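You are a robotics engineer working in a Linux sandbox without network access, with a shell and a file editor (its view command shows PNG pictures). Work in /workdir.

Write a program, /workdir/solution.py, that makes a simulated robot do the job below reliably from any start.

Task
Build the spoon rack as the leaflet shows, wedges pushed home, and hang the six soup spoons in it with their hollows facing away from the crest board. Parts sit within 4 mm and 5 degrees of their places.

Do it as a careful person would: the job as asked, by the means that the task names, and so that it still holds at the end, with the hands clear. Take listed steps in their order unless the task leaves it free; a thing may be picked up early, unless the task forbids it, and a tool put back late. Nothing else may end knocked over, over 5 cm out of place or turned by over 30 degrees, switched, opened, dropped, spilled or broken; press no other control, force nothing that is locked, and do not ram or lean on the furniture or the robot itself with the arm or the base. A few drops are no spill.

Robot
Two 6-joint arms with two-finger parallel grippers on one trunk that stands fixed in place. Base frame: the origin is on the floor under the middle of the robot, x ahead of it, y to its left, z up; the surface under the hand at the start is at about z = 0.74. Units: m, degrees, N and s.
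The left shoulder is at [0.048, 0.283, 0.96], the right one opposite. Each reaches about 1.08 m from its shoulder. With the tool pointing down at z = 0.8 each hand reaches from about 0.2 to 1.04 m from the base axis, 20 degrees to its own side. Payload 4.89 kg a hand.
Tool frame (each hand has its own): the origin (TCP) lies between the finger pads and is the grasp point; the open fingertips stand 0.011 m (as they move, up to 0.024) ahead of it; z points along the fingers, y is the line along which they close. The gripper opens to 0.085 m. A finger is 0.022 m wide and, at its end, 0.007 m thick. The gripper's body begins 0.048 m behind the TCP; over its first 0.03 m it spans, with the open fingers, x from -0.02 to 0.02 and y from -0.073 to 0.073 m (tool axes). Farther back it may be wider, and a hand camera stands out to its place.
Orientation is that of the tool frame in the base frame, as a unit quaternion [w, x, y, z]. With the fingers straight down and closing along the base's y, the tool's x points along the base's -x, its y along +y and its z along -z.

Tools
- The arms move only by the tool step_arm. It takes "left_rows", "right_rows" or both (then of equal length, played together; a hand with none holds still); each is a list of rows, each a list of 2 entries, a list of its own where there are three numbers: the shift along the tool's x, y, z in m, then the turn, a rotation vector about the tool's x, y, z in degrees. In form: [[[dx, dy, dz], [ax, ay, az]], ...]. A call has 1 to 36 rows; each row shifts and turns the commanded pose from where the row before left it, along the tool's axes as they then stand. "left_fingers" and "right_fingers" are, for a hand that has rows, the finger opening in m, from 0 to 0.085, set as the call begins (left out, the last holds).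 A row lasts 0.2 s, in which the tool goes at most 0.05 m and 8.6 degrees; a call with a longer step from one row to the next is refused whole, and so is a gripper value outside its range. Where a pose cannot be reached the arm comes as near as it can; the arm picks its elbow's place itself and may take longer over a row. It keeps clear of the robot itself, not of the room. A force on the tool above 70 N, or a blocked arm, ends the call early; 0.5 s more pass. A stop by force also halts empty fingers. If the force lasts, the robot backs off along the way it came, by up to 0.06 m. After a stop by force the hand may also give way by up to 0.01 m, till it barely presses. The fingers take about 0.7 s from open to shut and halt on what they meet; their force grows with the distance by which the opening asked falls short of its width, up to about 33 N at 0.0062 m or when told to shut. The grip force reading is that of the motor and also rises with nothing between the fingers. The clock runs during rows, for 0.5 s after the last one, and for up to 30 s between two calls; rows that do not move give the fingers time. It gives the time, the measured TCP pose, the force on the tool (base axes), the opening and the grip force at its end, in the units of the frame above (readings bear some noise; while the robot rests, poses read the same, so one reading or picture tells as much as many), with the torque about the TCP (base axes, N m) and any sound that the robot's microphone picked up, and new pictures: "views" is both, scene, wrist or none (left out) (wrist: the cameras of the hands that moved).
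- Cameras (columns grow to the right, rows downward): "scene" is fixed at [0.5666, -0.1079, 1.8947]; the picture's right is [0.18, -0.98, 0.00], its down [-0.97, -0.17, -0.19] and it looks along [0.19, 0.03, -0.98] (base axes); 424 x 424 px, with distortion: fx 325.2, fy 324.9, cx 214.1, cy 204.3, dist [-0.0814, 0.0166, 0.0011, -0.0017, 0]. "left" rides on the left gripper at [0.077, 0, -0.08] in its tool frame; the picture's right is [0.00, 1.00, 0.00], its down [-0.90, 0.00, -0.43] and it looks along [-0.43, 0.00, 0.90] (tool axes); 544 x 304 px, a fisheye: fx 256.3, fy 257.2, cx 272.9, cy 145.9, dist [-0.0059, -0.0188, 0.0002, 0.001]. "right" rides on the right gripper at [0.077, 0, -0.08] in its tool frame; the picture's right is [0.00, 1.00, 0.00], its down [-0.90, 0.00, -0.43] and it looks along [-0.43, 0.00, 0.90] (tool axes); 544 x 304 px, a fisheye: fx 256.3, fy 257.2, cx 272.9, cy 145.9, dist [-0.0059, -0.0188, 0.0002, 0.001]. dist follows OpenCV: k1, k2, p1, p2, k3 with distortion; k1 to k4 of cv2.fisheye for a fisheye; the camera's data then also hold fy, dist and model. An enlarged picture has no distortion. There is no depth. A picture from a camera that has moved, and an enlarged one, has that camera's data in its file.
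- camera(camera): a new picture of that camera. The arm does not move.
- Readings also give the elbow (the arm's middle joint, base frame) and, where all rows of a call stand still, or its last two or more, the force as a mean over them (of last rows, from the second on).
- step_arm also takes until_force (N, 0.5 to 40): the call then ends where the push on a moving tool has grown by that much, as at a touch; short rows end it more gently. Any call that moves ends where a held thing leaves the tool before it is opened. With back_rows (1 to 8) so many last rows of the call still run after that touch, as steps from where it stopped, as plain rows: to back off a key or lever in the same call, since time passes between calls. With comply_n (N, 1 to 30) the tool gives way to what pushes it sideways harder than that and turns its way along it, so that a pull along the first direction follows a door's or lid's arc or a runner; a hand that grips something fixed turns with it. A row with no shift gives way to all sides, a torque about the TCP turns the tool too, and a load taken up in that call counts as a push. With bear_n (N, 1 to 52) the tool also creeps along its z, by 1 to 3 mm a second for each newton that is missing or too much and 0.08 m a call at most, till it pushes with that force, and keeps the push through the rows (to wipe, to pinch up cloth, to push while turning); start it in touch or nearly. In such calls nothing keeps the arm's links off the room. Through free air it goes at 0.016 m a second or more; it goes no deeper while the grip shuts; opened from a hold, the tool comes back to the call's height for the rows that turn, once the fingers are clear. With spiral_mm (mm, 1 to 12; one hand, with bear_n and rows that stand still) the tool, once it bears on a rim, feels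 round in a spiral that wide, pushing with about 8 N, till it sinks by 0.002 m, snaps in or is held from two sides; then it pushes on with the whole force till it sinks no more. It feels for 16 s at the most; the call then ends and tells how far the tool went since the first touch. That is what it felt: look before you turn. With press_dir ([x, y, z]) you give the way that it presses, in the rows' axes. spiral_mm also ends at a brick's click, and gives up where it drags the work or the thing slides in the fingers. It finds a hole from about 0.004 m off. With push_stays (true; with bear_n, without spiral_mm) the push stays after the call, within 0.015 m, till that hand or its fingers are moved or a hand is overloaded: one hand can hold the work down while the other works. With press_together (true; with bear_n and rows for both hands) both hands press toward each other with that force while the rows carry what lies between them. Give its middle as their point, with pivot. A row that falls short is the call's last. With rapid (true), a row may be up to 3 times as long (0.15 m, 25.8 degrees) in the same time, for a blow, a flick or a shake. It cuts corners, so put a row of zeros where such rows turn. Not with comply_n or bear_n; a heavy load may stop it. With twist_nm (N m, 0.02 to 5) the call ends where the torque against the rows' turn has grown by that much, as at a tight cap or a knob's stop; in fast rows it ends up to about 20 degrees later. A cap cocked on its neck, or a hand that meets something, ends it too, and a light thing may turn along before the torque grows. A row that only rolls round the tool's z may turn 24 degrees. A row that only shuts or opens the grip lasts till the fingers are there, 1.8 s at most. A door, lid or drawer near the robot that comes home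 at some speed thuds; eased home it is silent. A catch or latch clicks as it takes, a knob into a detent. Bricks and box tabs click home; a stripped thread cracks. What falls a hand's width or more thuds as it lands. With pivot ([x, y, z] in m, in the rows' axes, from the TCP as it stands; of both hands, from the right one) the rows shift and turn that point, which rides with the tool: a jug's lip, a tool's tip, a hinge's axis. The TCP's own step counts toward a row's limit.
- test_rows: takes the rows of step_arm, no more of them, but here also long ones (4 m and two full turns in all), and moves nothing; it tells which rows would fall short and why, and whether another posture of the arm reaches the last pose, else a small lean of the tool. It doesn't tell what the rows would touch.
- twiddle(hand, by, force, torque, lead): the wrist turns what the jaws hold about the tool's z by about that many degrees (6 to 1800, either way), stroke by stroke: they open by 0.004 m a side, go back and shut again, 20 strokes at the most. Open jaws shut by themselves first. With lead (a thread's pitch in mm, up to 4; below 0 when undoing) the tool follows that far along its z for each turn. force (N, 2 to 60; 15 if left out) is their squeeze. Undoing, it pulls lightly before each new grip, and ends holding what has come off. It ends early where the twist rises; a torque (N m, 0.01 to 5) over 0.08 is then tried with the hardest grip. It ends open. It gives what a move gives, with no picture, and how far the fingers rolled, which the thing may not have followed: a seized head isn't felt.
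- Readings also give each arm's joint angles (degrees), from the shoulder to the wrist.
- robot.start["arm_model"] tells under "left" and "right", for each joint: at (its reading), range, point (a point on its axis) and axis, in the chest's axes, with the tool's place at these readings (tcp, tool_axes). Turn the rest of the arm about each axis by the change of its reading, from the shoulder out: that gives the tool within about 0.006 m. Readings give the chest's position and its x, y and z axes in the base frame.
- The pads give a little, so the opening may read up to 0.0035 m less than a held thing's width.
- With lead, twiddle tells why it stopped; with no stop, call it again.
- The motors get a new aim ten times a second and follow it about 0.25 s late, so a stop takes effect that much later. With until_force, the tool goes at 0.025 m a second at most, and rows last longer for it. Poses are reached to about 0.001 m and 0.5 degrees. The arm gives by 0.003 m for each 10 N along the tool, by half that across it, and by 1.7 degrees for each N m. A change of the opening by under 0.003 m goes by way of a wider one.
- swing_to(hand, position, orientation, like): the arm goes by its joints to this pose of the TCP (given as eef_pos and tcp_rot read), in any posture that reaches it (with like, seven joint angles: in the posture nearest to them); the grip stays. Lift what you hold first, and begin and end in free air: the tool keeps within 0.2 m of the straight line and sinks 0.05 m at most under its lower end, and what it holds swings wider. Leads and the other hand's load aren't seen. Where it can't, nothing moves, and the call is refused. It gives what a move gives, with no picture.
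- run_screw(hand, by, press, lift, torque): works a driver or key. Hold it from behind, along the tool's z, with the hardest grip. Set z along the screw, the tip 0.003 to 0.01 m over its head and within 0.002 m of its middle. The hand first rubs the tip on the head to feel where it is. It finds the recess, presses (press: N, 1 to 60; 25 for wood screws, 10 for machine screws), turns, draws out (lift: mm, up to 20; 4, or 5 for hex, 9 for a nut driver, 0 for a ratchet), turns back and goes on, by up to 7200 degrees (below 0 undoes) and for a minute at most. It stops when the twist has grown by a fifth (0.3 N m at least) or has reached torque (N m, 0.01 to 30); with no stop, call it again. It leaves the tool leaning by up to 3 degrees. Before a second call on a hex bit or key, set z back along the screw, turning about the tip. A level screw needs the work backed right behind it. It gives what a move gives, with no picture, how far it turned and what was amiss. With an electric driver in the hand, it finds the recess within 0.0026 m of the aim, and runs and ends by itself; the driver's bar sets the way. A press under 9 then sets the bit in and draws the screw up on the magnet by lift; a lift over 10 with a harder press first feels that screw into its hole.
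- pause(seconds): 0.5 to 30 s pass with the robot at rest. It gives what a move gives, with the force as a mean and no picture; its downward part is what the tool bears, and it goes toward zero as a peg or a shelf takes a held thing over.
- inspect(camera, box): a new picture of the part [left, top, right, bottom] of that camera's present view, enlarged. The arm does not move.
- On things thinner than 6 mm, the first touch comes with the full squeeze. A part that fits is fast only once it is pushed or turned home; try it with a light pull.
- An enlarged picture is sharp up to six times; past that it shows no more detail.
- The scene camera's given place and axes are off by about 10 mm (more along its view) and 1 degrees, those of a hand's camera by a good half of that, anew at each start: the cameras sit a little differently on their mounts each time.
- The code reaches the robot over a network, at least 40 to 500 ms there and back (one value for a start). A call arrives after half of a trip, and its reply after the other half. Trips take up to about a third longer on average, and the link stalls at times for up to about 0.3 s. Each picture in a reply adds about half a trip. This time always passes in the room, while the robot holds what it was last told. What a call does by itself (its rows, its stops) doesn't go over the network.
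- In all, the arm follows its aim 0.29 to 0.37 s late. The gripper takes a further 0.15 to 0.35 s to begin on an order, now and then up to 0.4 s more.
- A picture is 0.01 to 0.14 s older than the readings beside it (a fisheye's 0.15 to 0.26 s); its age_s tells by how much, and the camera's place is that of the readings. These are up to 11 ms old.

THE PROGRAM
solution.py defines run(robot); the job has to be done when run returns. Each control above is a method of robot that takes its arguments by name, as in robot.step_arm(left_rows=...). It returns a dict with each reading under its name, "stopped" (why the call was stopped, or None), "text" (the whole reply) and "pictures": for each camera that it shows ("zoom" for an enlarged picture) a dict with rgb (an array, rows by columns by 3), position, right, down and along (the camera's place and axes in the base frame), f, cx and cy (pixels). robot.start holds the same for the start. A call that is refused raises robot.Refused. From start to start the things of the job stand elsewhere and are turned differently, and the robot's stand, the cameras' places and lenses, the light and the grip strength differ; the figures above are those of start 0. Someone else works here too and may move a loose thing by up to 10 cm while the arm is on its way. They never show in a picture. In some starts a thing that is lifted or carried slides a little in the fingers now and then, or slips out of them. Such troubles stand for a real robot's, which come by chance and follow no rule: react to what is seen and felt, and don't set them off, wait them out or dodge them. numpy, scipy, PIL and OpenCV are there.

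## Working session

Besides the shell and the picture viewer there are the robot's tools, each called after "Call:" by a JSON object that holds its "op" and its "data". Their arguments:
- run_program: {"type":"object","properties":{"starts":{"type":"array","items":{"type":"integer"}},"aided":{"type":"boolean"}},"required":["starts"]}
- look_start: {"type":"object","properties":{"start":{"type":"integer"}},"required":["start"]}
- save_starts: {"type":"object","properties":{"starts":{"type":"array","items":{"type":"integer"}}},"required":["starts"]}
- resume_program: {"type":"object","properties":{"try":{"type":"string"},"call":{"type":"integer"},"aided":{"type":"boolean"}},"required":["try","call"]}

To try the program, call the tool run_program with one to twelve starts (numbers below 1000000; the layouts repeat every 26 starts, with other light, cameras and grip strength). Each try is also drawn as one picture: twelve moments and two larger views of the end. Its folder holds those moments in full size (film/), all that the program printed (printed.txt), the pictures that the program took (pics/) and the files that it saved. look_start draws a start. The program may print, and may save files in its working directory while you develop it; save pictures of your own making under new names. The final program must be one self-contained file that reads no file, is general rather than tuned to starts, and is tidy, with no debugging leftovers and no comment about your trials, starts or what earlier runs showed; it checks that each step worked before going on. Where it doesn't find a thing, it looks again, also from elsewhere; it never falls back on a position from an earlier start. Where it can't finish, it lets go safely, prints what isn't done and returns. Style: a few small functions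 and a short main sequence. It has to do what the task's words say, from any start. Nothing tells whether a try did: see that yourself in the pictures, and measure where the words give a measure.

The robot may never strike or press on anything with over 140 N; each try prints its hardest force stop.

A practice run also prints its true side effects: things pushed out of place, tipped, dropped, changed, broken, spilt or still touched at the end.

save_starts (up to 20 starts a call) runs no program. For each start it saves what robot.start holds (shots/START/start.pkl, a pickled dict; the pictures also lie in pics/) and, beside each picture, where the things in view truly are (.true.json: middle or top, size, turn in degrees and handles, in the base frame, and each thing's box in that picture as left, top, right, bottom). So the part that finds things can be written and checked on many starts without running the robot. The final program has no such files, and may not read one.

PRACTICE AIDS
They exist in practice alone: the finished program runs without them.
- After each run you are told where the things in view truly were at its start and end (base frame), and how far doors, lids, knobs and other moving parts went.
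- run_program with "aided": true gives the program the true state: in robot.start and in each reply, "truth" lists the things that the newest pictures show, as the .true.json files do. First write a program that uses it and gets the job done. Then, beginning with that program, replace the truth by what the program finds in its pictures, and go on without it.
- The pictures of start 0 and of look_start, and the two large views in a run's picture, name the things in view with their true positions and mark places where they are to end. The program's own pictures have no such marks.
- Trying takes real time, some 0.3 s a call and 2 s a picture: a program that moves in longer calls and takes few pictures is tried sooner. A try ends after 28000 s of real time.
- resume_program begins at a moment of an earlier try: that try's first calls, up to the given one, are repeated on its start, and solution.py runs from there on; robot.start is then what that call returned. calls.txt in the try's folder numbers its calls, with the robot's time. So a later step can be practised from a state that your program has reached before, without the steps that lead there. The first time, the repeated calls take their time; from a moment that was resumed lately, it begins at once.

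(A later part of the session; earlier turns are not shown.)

```bash
cd /workdir; cat src/50_hands.py src/55_views.py; cat dev/load.py dev/debug.py dev/build.sh
```

```text
BACK, LIFT = 40, 34 * Z


class Hand(Arm):
    """An arm with its gripper and camera. aim is the pose last commanded, tool the one last read.

    load is the thing it holds, grasp the grip used for it, and hold the load's pose in the tool's frame.
    """

    def __init__(self, robot, room, name):
        super().__init__(name)
        self.robot, self.room, self.load, self.grasp, self.hold = robot, room, None, None, None
        self.lens = Lens(robot.start["pictures"][name])
        self.read(robot.start)
        self.aim, self.halt = self.tool, ""
        self.wait_at(self.tool)

    def wait_at(self, rest):
        """Makes this the pose in which the hand waits while the other works; idle fills the arm there."""
        balls = np.r_[self.chain(self.joints(rest))[1], placed(rest, gripper_balls(85))]
        self.rest, self.idle = rest, balls[balls[:, 3] > 20]

    def read(self, reply):
        self.reply, self.tool = reply, pose(*np.array(reply[self.name + "_eef_pos"]) * 1000)
        self.tool[:3, :3] = Rotation.from_quat(np.roll(reply[self.name + "_tcp_rot"], -1)).as_matrix()
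        self.width, self.force = reply[self.name + "_grip_width"] * 1000, np.array(reply[self.name + "_force"])
        if self.load:
            self.load.pose = self.tool @ self.hold

    def bulk(self, opening=0):
        """Balls in the tool's frame that fill the gripper, opened at least this far, and its load."""
        own = gripper_balls(max(opening, self.width))
        return np.r_[own, placed(self.hold, self.load.shape.balls)] if self.load else own

    def clearance(self, joints, bulk, things=None):
        """The least gap to the room, with these things in it, for each posture; -100 for one that is impossible."""
        able, things = self.slack(joints) > -4, things or self.room.without(self.load)
        gaps, bulk = np.full(able.shape, -100.0), np.broadcast_to(bulk, able.shape + bulk.shape[-2:])
        for first in range(0, able.sum(), 400):
            batch = tuple(index[first:first + 400] for index in np.nonzero(able))
            tools, links = self.chain(joints[batch])
            balls = np.concatenate([links, placed(tools, bulk[batch])], -2)
            gaps[batch] = np.where(folded(tools, links), -100, self.room.clearance(balls, self, things))
        return gaps

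    def follow(self, poses, opening=None, **options):
        """Commands these poses one after the other; tells whether the arm stopped on the way."""
        if opening is not None:
            options[self.name + "_fingers"] = float(np.clip(opening, 0, 85)) / 1000
        for first in range(0, len(poses), 36):
            path = np.array([self.aim, *poses[first:first + 36]])
            steps = [numbers(step) for step in inv(path[:-1]) @ path[1:]]
            rows = [[(step[:3] / 1000).tolist(), step[3:].tolist()] for step in steps]
            self.read(self.robot.step_arm(**{self.name + "_rows": rows}, **options))
            self.aim = path[-1]
            self.halt = self.reply["stopped"] or ("out of reach" if "out of reach" in self.reply["text"] else "")
            if self.halt:
                passed = [path[0]] + [p for a, b in zip(path, path[1:]) for p in between(a, b, 0.5, 0.5)]
                self.aim = min(passed, key=lambda p: np.dot(apart(p, self.tool), (1, 3)))
            if "now the measured one" in self.halt or "out of reach" in self.halt:
                self.aim = self.tool
            if self.load and (self.width < 3 or "left the" in self.halt):
                lost, self.load = self.load, None
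                lost.pose = lost.origin
                self.room.dropped.add(lost.shape)
                self.grip(self.grasp.opening)
                raise Trouble(f"the {lost.shape.name} slipped out of the {self.name} hand")
            if self.halt:
                return True
        return False

    def shift(self, vector, step=15, **options):
        """A straight move from the commanded pose; tells whether it was stopped."""
        return self.follow(between(self.aim, shifted(self.aim, vector), step), **options)

    def settle(self, goal, within=0.8, tip=pose()):
        """Corrects the aim till the tool, or a tip that it carries, is at a near goal; tells whether it was stopped."""
        for share in (1, 0.7, 0.6, 0.6, 0.6, 0.6):
            error = numbers(inv(self.tool @ tip) @ goal @ tip)
            if norm(error[:3]) < within and norm(error[3:]) < 0.7 * within:
                break
            if self.follow(between(self.aim, self.aim @ tip @ pose(*error * share) @ inv(tip), 4, 2), until_force=5):
                return True
        return False

    def grip(self, opening):
        self.follow([self.aim], opening)

    def adopt(self, thing, grip):
        """Takes a thing on which the fingers have shut as the load; the pads have squared and centred it."""
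        miss = numbers(inv(thing.pose @ grip.pose) @ self.tool)
        self.load, self.grasp, self.hold = thing, grip, inv(grip.hold @ pose(miss[0], 0, miss[2], ry=miss[4]))

    def release(self, opening):
        """Lets go and draws back along the fingers."""
        self.load = None
        self.grip(opening)
        self.shift(-BACK * self.aim[:3, 2], 10)

    def waypoints(self, ends):
        """Postures through which a way between two tool poses may lead: theirs, and more above and around them.

        With a load there are also postures that hold it low over the bench between them.
        """
        own, random = self.joints(ends), np.random.default_rng(0)
        backed = [self.joints(tools) for tools in (ends @ pose(z=-50), shifted(ends, 50 * Z), shifted(ends, 120 * Z))]
        spread = random.uniform(0.2, 1.3, (200, 1))
        drawn = own[0] + (own[1] - own[0]) * random.choice((0, 0.5, 1), (200, 1))
        drawn += spread * (random.normal(size=(200, 6)) * (12, 12, 20, 25, 20, 30) - 20 * RAISE)
        nodes = np.concatenate([own, *backed, *(own - angle * RAISE for angle in (5, 12, 22, 36)), drawn])
        if not self.load:
            return nodes
        turned, gone = np.clip(random.uniform(-0.4, 1.2, (2, 200, 1)), 0, 1)
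        tools = self.chain(own[0] + (own[1] - own[0]) * turned)[0]
        first, last = (ends @ self.hold)[:, :3] @ np.r_[self.load.shape.centre, 1]
        shifts = first + (last - first) * gone + random.normal(size=(200, 3)) * 70 * random.random((200, 1))
        shifts -= (tools @ self.hold)[:, :3] @ np.r_[self.load.shape.centre, 1]
        lowest = placed(tools @ self.hold, self.load.shape.balls)[..., 2].min(1)
        shifts[:, 2] = BENCH + 28 + random.exponential(60, 200) - lowest
        return np.r_[nodes, self.joints(shifted(tools, shifts))]

    def risks(self, joints, plan):
        """How bad a fall of the load would be at these postures: from high, off the bench, on things in the plan."""
        if not self.load:
            return np.zeros(len(joints))
        points = placed(inv(self.room.bench) @ self.chain(joints)[0] @ self.hold, self.load.shape.balls[::3])[..., :3]
        middle = points.mean(1)
        return (np.maximum(points[..., 2].min(1) - 40, 0) / 25 + np.maximum(80 - middle[:, :2].min(1), 0) / 8
                + (plan(middle) < 25))

    def route(self, goal, opening=0):
        """Tool poses along a short and safe free way to the goal, or None; it may be narrow only near its ends."""
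        bulk, ends = self.bulk(opening), np.array([self.aim, goal])
        tight = self.clearance(self.joints(ends), bulk)
        margin = 13 if self.load and self.load.shape in FOOTPRINTS else 26
        plan = self.load and floor_plan(self.room, self.room.without(self.load))

        def free(joints):
            far = np.stack([remoteness(self.chain(joints)[0], end) for end in ends], 1)
            needed = (tight - 2 + 0.2 * np.maximum(far - 40, 0)).min(1)
            return self.clearance(joints, bulk) >= np.minimum(needed, margin)

        nodes = self.waypoints(ends)
        nodes = nodes[free(nodes)]
        risks, places = self.risks(nodes, plan) / 2, self.chain(nodes)[0][:, :3, 3]
        lengths, risks, legs = spatial.distance.cdist(nodes, nodes), risks + risks[:, None], {}
        tolls, untried = np.full(lengths.shape, 8.0), np.ones(lengths.shape, bool)
        for attempt in range(600 if tight[1] > 5 else 0):
            caution = 0.5 ** (attempt / 140) ** 2
            distances, onward = csgraph.dijkstra(lengths * (1 + caution * risks) + tolls, True, 1, True)
            if np.isinf(distances[0]):
                break
            way = [0]
            while way[-1] != 1:
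                way.append(onward[way[-1]])
            for a, b in set(zip(way, way[1:])) - set(legs):
                leg = np.linspace(nodes[a], nodes[b], int(max(abs(nodes[b] - nodes[a]) / (1, 1, 1, 2, 2, 4))) + 2)
                blocked = [*leg[::6][~free(leg[::6])]] or [*leg[~free(leg)]]
                legs[a, b], both = leg, ([a, b], [b, a])
                untried[both], risks[both], tolls[both] = False, self.risks(leg, plan).mean(), np.inf if blocked else 8
                if blocked:
                    tolls += 20 * untried * (passing(places, self.chain(blocked[len(blocked) // 2])[0][:3, 3]) < 40)
            cost = (lengths * (1 + caution * risks) + tolls)[way[:-1], way[1:]].sum()
            if cost <= distances[0] * (1.05 + attempt / 300):
                return self.paced(np.concatenate([legs[leg] for leg in zip(way, way[1:])]), bulk)
        return None

    def paced(self, joints, bulk):
        """Tool poses along these postures, one for each row, closer together where the way is narrow."""
        tools = self.chain(joints)[0]
        steps = remoteness(tools[1:], tools[:-1])
        gone = np.r_[0, np.cumsum(steps)]
        pace = np.min(np.clip(0.7 * self.clearance(joints, bulk), 7, 46) + 0.3 * abs(gone - gone[:, None]), 1)
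        turns = remoteness(tools[1:], tools[:-1], 0) / 16
        time = np.r_[0, np.cumsum(np.maximum(turns, steps / pace[1:]) + 1e-6)]
        times = np.linspace(0, time[-1], int(time[-1]) + 2)[1:]
        return list(self.chain(np.stack([np.interp(times, time, angles) for angles in joints.T], 1))[0])

    def go(self, goal, opening=None, poses=None, **options):
        """Moves to the goal through free air, with the other arm out of the way; tells whether a touch stopped it."""
        poses = poses or self.route(goal, opening or 0)
        if not poses:
            raise Trouble(f"no free way for the {self.name} arm")
        for other in self.room.hands:
            if other is not self and not other.resting():
                other.go(other.rest)
        poses = [p for a, b in zip([self.aim] + poses, poses) for p in between(a, b, 49, 8.4)]
        if self.follow(poses, opening, **options) and not options:
            raise Trouble(f"the {self.name} arm was stopped: {self.halt}")
        self.aim = self.aim @ pose(*numbers(inv(self.aim) @ self.tool) / 2)
        return bool(self.halt)

    def resting(self):
        return max(apart(self.aim, self.rest)) < 8

    def withdraw(self):
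        """Chooses a place to wait at that is well clear of the wall, and goes there."""
        postures = np.array([(pan, -12, 105, 95, 90, 0.0) for pan in range(-30, 61, 15)])
        rest = self.chain(postures[np.argmax(np.minimum(self.clearance(postures, self.bulk()), 50))])[0]
        self.go(rest)
        self.wait_at(rest)

    def look(self):
        """A picture from the hand's camera at rest."""
        self.follow([self.aim], views="wrist")
        return self.view(self.reply["pictures"][self.name])

    def view(self, picture):
        view = View(picture, self.lens, self.tool[:3, 3], gripper_balls(self.width)[:-4])
        self.tool = view.tool
        if self.load:
            self.load.pose = self.tool @ self.hold
        return view


class Room:
    """The bench, whose frame lies at its front right corner with x to the back, and all that stands on it.

    length is how far to the left the work reaches, wall how far to the right of the bench the arms may go. Of the
    things, rack lists the foot and what is built on it, and stock the stand and what is in it. misses lists the
    tool poses at which a grip has failed, and dropped holds the shapes of which one has fallen.
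    """

    def __init__(self, robot):
        self.things, self.rack, self.stock, self.layers, self.misses, self.dropped = [], [], [], [], [], set()
        self.hands = [Hand(robot, self, name) for name in ("left", "right")]
        self.bench, self.length, self.wall = pose(z=BENCH), None, -30

    def without(self, *things):
        return [thing for thing in self.things if thing not in things]

    def standing(self):
        """All things but the parts that lie about and their rests."""
        return [thing for thing in self.things if thing.seat or thing.shape not in (*LOOSE, *UNDERLAYS)]

    def working(self):
        return [hand for hand in self.hands if hand.lens.calibrated]

    def loads(self):
        return [hand.load for hand in self.hands if hand.load]

    def clearance(self, balls, hand, things):
        """For each set of balls the least gap to the bench, the things, the wall at the right and the other arm.

        The arm's links, whose balls are the largest, need more room over the bench than the gripper.
        """
        points, radii = balls[..., :3].reshape(-1, 3), balls[..., 3].ravel()
        local = carry(inv(self.bench), points)
        gaps = local[:, 2].copy()
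        for field, height in self.layers:
            near = local[:, 2] - radii < height + 60
            gaps[near] = np.minimum(gaps[near], extruded(field(local[near]), local[near, 2] - height))
        gaps -= 15 * (radii > 45)
        low = np.flatnonzero(local[:, 2] - radii < 330)
        for thing, far in zip(things, spatial.distance.cdist([thing.centre for thing in things] + [X], points[low])):
            near = low[far - radii[low] < thing.shape.radius + 40]
            if len(near):
                gaps[near] = np.minimum(gaps[near], thing.distance(points[near]))
        gaps = np.minimum(gaps, local[:, 1] + self.wall)
        idle, = (other.idle for other in self.hands if other is not hand)
        near = np.all((points > idle[:, :3].min(0) - 220) & (points < idle[:, :3].max(0) + 220), 1)
        to_idle = spatial.distance.cdist(points[near], idle[:, :3]) - idle[:, 3]
        gaps[near] = np.minimum(gaps[near], to_idle.min(1) - 45)
        return (gaps - radii).reshape(balls.shape[:-1]).min(-1)
# ---------------------------------------------------------------- where to look from

def vantages(hand, target, distance, taken, wanted):
    """Free tool poses, with costs, whose camera faces the target and differs by wanted degrees from those taken."""
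    ways = [Z] + [heading(a) * np.cos(up) + Z * np.sin(up)
                  for up in np.radians((72, 56, 40)) for a in range(0, 360, 30)]
    cameras = np.array([frame(target + way * distance, heading(spin + 7), -way)
                        for way in ways for spin in range(0, 360, 30)])
< truncated lines 273-310 >
...ing(s,pose(*c,rz=a)@pose(*-s.centre)); th.tilt=t['tilt']; out.append(th)
    return out
def draw(view,things,others=(),scale=1,colour=(255,0,255)):
    im=cv2.resize(view.picture['rgb'],None,fx=scale,fy=scale,interpolation=cv2.INTER_CUBIC)
    for t in things:
        e=Edges(view,[t],[o for o in list(things)+list(others) if o is not t],2)
        for p in e.pixels: cv2.circle(im,tuple(np.rint(((p+.5)*scale-.5)*16).astype(int)),10,colour,-1,cv2.LINE_AA,4)
    return im
def montage(ims,cols,out='/workdir/tmp/a.png'):
    w=max(i.shape[1] for i in ims); rows=[]
    for k in range(0,len(ims),cols):
        h=max(i.shape[0] for i in ims[k:k+cols]); r=np.zeros((h,w*cols,3),np.uint8)
        for j,i in enumerate(ims[k:k+cols]): r[:i.shape[0],j*w:j*w+i.shape[1]]=i
        rows.append(r)
    Image.fromarray(np.vstack(rows)).save(out)
import pickle
NAMES={s.name:s for s in (FOOT,SIDE,SHELF,WEDGE,CREST,LONG_SPOON,SHORT_SPOON,STAND)}
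NAMES.update({s.name+"%d"%s.high[1]:s for s in UNDERLAYS})
class _L: pass
def records(run):
    f=open(glob.glob(f'/workdir/runs/{run}/log.pkl')[0],'rb'); R=[]
    while True:
        try: R.append(pickle.load(f))
        except Exception: break
    if 'views' in R[0]: return R[0]['views']
    V=[r for r in R if 'picture' in r]
    for r in R:
        if 'index' in r: V[r['index']].setdefault('fitted',[]).extend(r['fitted'])
    return V
class logged:
    def __init__(self,run): self.R=records(run); self.C={}
    def __len__(self): return len(self.R)
    def __getitem__(self,i):
        if isinstance(i,slice): return [self[k] for k in range(len(self.R))[i]]
        if i not in self.C:
            v=self.R[i]; l=_L(); l.bench=v['bench']; l.error=v['error']; p=dict(v['picture'])
            if p['rgb'].ndim<3: p['rgb']=cv2.imdecode(p['rgb'],1)
            w=View(p,l,v['tcp'],gripper_balls(v['width'])[:-4]) if v['hand']!='scene' else View(p,l)
            w.things=[Thing(NAMES[n],p) for n,p in v['poses'] if n in NAMES]; w.truth=v['truth']; w.hand=v['hand']; w.fitted=[Thing(NAMES[n],p) for n,p in v.get('fitted',[])]; w.load=v.get('load'); w.index=i; w.frame=v.get('frame'); self.C[i]=w
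        return self.C[i]
def survey_log(run, calibrated=True):
    D=pickle.load(open(glob.glob(f'/workdir/runs/{run}/log.pkl')[0],'rb')); lenses={}; V=[]
    for v in D['views']:
        if v['hand'] not in lenses:
            l=lenses[v['hand']]=_L(); l.bench=v['bench']; l.true=[w['error'] for w in D['views'] if w['hand']==v['hand']][-1]
            l.error=l.true.copy() if calibrated else np.zeros(7)
        w=View(v['picture'],lenses[v['hand']],v['tcp'],gripper_balls(v['width'])[:-4]); w.hand=v['hand']; w.truth=v['truth']; w.index=len(V)
        w.things=[Thing(NAMES[n],p) for n,p in v['poses'] if n in NAMES]; V.append(w)
    room=Room.__new__(Room); room.things=[]; room.layers=[]; room.hands=[]; room.bench=D['bench']
    return room,V
S12=[0,1,2,3,5,6,7,8,13,15,16,22]
exec(open('/workdir/dev/fake.py').read())
NAMES[LEAFLET.name]=LEAFLET
def load_room(s,path=None):
    D=pickle.load(open(path or f'/workdir/tmp/room{s}.pkl','rb')); room=Room(Fake(s)); room.bench,room.length,room.wall=D['bench'],D['length'],-30
    room.layers=[blanket(265)]
    for hand in room.hands: hand.withdraw(); hand.lens.calibrated=not(s in(1,16) and hand.name=='right')
    room.wall=30; room.things=[Thing(NAMES[n],p) for n,p in D['things']]
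    room.rack=[t for t in room.things if t.shape is FOOT]; room.stock=[t for t in room.things if t.shape in (STAND,SIDE,CREST)]
    room.layers=[blanket(130,room.length),(Field(D['clutter'],CORNER,CELL),11)]
    for t,k in zip(room.things,D.get('seats',[])):
        if k is not None: t.seat=SEATS[k]; room.rack.append(t)
    return room
def blame(room,hand,tool,opening,skip):
    j=hand.joints(tool); sl=hand.slack(j)
    if sl<2: return -100+sl,'reach j%d'%np.argmin(np.minimum(j-LIMITS[:,0],LIMITS[:,1]-j))+'=%.0f'%j[np.argmin(np.minimum(j-LIMITS[:,0],LIMITS[:,1]-j))]
    b=np.r_[hand.chain(j)[1],placed(tool,gripper_balls(opening))]; loc=carry(inv(room.bench),b[:,:3]); c={'bench':loc[:,2],'wall':loc[:,1]+room.wall}
    for k,(f,h) in enumerate(room.layers): c['layer%d'%k]=extruded(f(loc),loc[:,2]-h)
    for k,t in enumerate(room.things):
        if t not in skip: c[t.shape.name+str(k)]=t.distance(b[:,:3])
    for o in room.hands:
        if o is not hand:
            idle=o.idle; c['other arm']=(spatial.distance.cdist(b[:,:3],idle[:,:3])-idle[:,3]).min(1)-15
    n=min(c,key=lambda n:(c[n]-b[:,3]).min()); g=c[n]-b[:,3]; i=g.argmin()
    return g[i],'%s ball%d(r%.0f) sl%.0f'%(n,i,b[i,3],sl)
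def why(room,shape,place,lift,skip,top=3):
    out=[]; G=GRIPS[shape]
    for hand in room.hands:
        for g in G.each:
            t=place@g.pose; r=[blame(room,hand,x,g.opening,skip) for x in (t,t@pose(z=-BACK),shifted(t,lift))]
            k=int(np.argmin([r[0][0],r[1][0]-6,r[2][0]-6])); out.append((r[k][0]-6*(k>0),'%s %s k%d %s'%(hand.name[0],gname(g),k,r[k][1])))
    return ' | '.join('%.0f %s'%o for o in sorted(out,reverse=True)[:top])
def gname(g): return 'w%.0f at%s lean%.0f tw%.0f b%d'%(g.width,(g.hold[:3,3]+g.hold[:3,2]*fingertip(g.width)).round().astype(int),tilt(g.hold@pose(rx=180)),abs(numbers(g.pose@inv(g.hold))[5]),g.bank)
def topview(room,extra=()):
    im=np.dstack([(room.layers[1][0].values<0)*120]*3).astype(np.uint8)
    for t,col in [(t,(255,100,0)) for t in room.things]+list(extra):
        for p in (carry(inv(room.bench)@t.pose,t.shape.points)[:,:2]-CORNER)/CELL: cv2.circle(im,tuple(p.astype(int)),0,col,-1)
    im=cv2.copyMakeBorder(im,0,max(0,600-im.shape[0]),0,0,0)[:600]
    return np.ascontiguousarray(im.transpose(1,0,2)[::-1,::-1])

def tilt(transform):
    return np.degrees(np.arccos(np.clip(transform[2, 2], -1, 1)))
import json
class pictured:
    """views of a run without a log, from its pics folder; foot=(x,y,yaw) calibrates"""
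    def __init__(self,run,foot=None):
        self.F=sorted(glob.glob(f'/workdir/runs/{run}/pics/*t.png'),key=lambda f:int(f.split('/')[-1].split('_')[0])); self.C={}
        self.calls=[int(f.split('/')[-1].split('_')[0]) for f in self.F]
        self.lenses={n:Lens(self.pic(k)) for k in (0,1) for n in [self.F[k].split('_')[-1][:-4]]}
        if foot: print('cal',calibrate(self[2:19],Thing(FOOT,pose(*foot[:2],762,rz=foot[2]))))
    def pic(self,i): return dict(json.load(open(self.F[i][:-3]+'json')),rgb=np.array(Image.open(self.F[i]).convert('RGB')))
    def __len__(self): return len(self.F)
    def __getitem__(self,i):
        if isinstance(i,slice): return [self[k] for k in range(len(self.F))[i]]
        if i not in self.C:
            n=self.F[i].split('_')[-1][:-4]; p=self.pic(i); v=View(p,self.lenses[n],None,np.r_[gripper_balls(getattr(self,'width',40))[:-4]]); v.index=i; v.hand=n; v.call=self.calls[i]; self.C[i]=v
        return self.C[i]
def replay_survey(run,s):
    """survey on the recorded pictures; afterwards look_at gives V[V.next], ..."""
    global look_at
    V=pictured(run); room=Room(Fake(s%26)); V.next=2; V.width=85
    for h in room.hands: h.lens=V.lenses[h.name]
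    def look_at(*a,**k): V.next+=1; return V[V.next-1]
    room.bench=find_bench(V[2:9],800); room.layers=[blanket(265)]
    for h in room.hands: h.withdraw()
    survey(room); V.width=40
    return room,V
def listing(room): return ' '.join('%s%s%.0f'%(t.shape.name[:5],t.centre.round().astype(int),yaw(t.pose)) for t in room.things if not t.seat)
import pickle, time as _time, traceback
np.set_printoptions(precision=1, suppress=True, linewidth=220)
LOG, PK = open("log.txt", "w"), open("log.pkl", "wb")
STATE = dict(room=None, calls=0, views=0)
def say(*a): LOG.write(" ".join(str(x) for x in a) + "\n"); LOG.flush()
def keep(**d): pickle.dump(d, PK); PK.flush()
SH = {"rack foot": FOOT, "rack side": SIDE, "rack shelf": SHELF, "wedge": WEDGE, "crest board": CREST, "short cherry soup spoon": SHORT_SPOON, "long ash soup spoon": LONG_SPOON}
def sname(shape): return shape.name + ("%d" % shape.high[1] if shape in UNDERLAYS else "")
def gname(g): return 'w%.0f at%s lean%.0f tw%.0f bank%d cam%s' % (g.width, (g.hold[:3, 3] + g.hold[:3, 2] * fingertip(g.width)).round().astype(int), tilt(g.hold @ pose(rx=180)), abs(numbers(g.pose @ inv(g.hold))[5]), g.bank, g.hold[:2, 0].round())
_step = Hand.follow
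def _logged(self, poses, opening=None, **options):
    STATE["room"] = self.room; STATE["calls"] += (len(poses) + 35) // 36
    if self.load and len(poses) > 7: say("     carry z", [int(carry(p @ self.hold, self.load.shape.centre)[2] - BENCH) for p in poses[::max(len(poses) // 10, 1)]])
    try: return _step(self, poses, opening, **options)
    finally:
        if options.get("views") is None:
            say("    ", self.name[0], "#%d t%.0f" % (STATE["calls"], self.reply["time_s"]), "n%d" % len(poses), "" if opening is None else "open %.1f" % opening, options or "", "at", self.tool[:3, 3],
                "err", self.tool[:3, 3] - self.aim[:3, 3], "%.1f" % apart(self.tool, self.aim)[1], "F", self.force, "w%.1f" % self.width,
                (self.reply["stopped"] or "")[:70], [l for l in self.reply["text"].split("\n") if "out of reach" in l] or "", self.reply.get("sound") or "")
Hand.follow = _logged
_view = Hand.view
def _viewed(self, picture):
    view = _view(self, picture)
    view.truth = self.reply.get("truth"); view.index = STATE["views"]; STATE["views"] += 1
    keep(picture=dict(picture, rgb=cv2.imencode(".png", picture["rgb"])[1]), tcp=view.tool[:3, 3], hand=self.name, width=self.width, bench=self.lens.bench, error=self.lens.error, truth=view.truth,
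         poses=[(sname(t.shape), t.pose) for t in self.room.things], load=self.load and self.room.things.index(self.load), frame=self.room.bench, length=self.room.length)
    return view
Hand.view = _viewed
def true_of(thing, views):
    found = [t for v in views[-1:] for t in (getattr(v, "truth", None) or []) if SH.get(t["name"]) is thing.shape]
    if not found: return ""
    t = min(found, key=lambda t: norm(np.array(t["centre"]) * 1000 - thing.centre))
    turn = (t["yaw"] - yaw(thing.pose) + 90) % 180 - 90
    return "TRUE-belief %s yaw %.1f tilt %.0f/%.0f" % (np.array(t["centre"]) * 1000 - thing.centre, turn, t["tilt"], tilt(thing.pose))
_fit = Fit.__init__
def _fitted(self, things, views, *a, **k):
    _fit(self, things, views, *a, **k)
    if STATE.get("verbose"):
        t = things[0]
        say("   fit", t.shape.name + "+" * (len(things) > 1), [getattr(v, "index", -1) for v in views], "sup %.2f seen %.0f" % (self.support, self.seen), self.state, true_of(t, views),
            "roll %.0f afloat %.1f" % (roll(t.pose), afloat(STATE["room"], t)) if t.shape.bowl and tilt(t.pose) < 70 else "")
        keep(index=getattr(views[-1], "index", -1), fitted=[(sname(t.shape), t.pose) for t in things])
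Fit.__init__ = _fitted
def _wrap(name, describe=lambda *a: "", verbose=None):
    inner = globals()[name]
    def outer(*a, **k):
        say("==" if name in ("fill", "place_foot", "review", "build") else " -", name, describe(*a), "#%d cpu%.0f" % (STATE["calls"], _time.process_time()))
        before = STATE.get("verbose")
        if verbose is not None: STATE["verbose"] = verbose
        try: return inner(*a, **k)
        except Trouble as e:
            if name in ("build", "place_foot", "review"): say("!! TROUBLE", e)
            raise
        finally:
            STATE["verbose"] = before
            if name == "review": save_room(a[0], "room_review%d.pkl" % STATE["calls"]); say("  found", " ".join("%s%s" % (t.shape.name[:2], t.centre.round().astype(int)) for t in a[0].things if t.shape in LOOSE and not t.seat))
    globals()[name] = outer
_wrap("fill", lambda room, seat: "%d %s" % (SEATS.index(seat), seat.name), True)
_wrap("place_foot", verbose=True); _wrap("build", verbose=True); _wrap("review", verbose=False)
_wrap("locate", lambda room, thing, hand: "%s %s" % (thing.shape.name, thing.centre))
_wrap("grasp", lambda room, m, v: "%s %s %s cost %.1f %s" % (m.thing.shape.name, m.hand.name, gname(m.grip), m.cost, "to seat" if m.seat else "to %s" % numbers(m.target)[[0, 1, 5]]))
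_wrap("verify", lambda room, t, v: t.shape.name); _wrap("peck", lambda room, m, a, b: "%s %s" % (a, b))
for _n in ("rake", "insert", "put_down", "drag", "push_home", "finish", "regrip", "perch"): _wrap(_n)
def rack_truth(views, shape):
    T = views and views[-1].truth or []
    foot = [t for t in T if t["name"] == "rack foot"]
    if not foot: return
    room = STATE["room"]; site = min((pose(*np.array(foot[0]["centre"]) * 1000 + 11 * Z, rz=foot[0]["yaw"] + a) for a in (0, 180)), key=lambda p: apart(p, room.rack[0].pose)[1])
    say("  TRUE rack:", " ".join("%s%s y%.0f t%.0f" % (t["name"].split()[-1][:2], carry(inv(site), np.array(t["centre"]) * 1000), (t["yaw"] - yaw(site) + 180) % 360 - 180, t["tilt"]) for t in T if SH.get(t["name"]) is shape and t["centre"][2] > 0.8 and abs(carry(inv(site), np.array(t["centre"]) * 1000)[0]) < 150))
_verify = verify
def verify(room, thing, views):
    try: return _verify(room, thing, views)
    finally: rack_truth(views, thing.shape)
def save_room(room, name):
    pickle.dump(dict(bench=room.bench, length=room.length, clutter=room.layers[1][0].values < 0, things=[(sname(t.shape), t.pose) for t in room.things], seats=[SEATS.index(t.seat) if t.seat else None for t in room.things], ready=[h.lens.calibrated for h in room.hands]), open(name, "wb"))
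_survey = survey
def survey(room):
    try: _survey(room)
    except Trouble as e: say("!! TROUBLE", e); raise
    save_room(room, "room.pkl")
    say("explored", [(t.shape.name[:2]) for t in room.things], [(h.lens.calibrated, h.lens.error) for h in room.hands])
_run = run
def run(robot):
    try: _run(robot)
    except Exception as e:
        say("!! ENDED", traceback.format_exc()); print("ENDED", repr(e)[:200])
    finally: say("end cpu%.0f" % _time.process_time())
SKIP = set()
_empty = empty_seats
def empty_seats(room, seats): return [s for s in _empty(room, seats) if s not in SKIP]
def persist(room, step, *arguments):
    setbacks = []
    while True:
        try:
            if setbacks and step is not survey: review(room, (0, 120, 250)[len(setbacks) % 3])
            return step(room, *arguments)
        except Trouble as trouble:
            setbacks.append((len(room.rack), len(SKIP)))
            if setbacks.count(setbacks[-1]) > 3:
                seat = (empty_seats(room, arguments[0]) + [None])[0] if arguments else None
                if not seat or seat.shape not in SMALL or room.loads() or len(SKIP) > 1: raise
                SKIP.add(seat); say("!! SKIPPED", seat.name)

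def tilt(transform):
    return np.degrees(np.arccos(np.clip(transform[2, 2], -1, 1)))
#!/bin/bash
# usage: dev/build.sh [extra files...]
cd /workdir; python - "$@" <<'P'
import glob,sys
parts=[open(f).read().strip('\n') for f in sorted(glob.glob('src/*.py'))+sys.argv[1:]]
open('solution.py','w').write('\n\n\n'.join(parts)+'\n')
P
python -m py_compile solution.py && wc -l solution.py; rm -rf __pycache__
```

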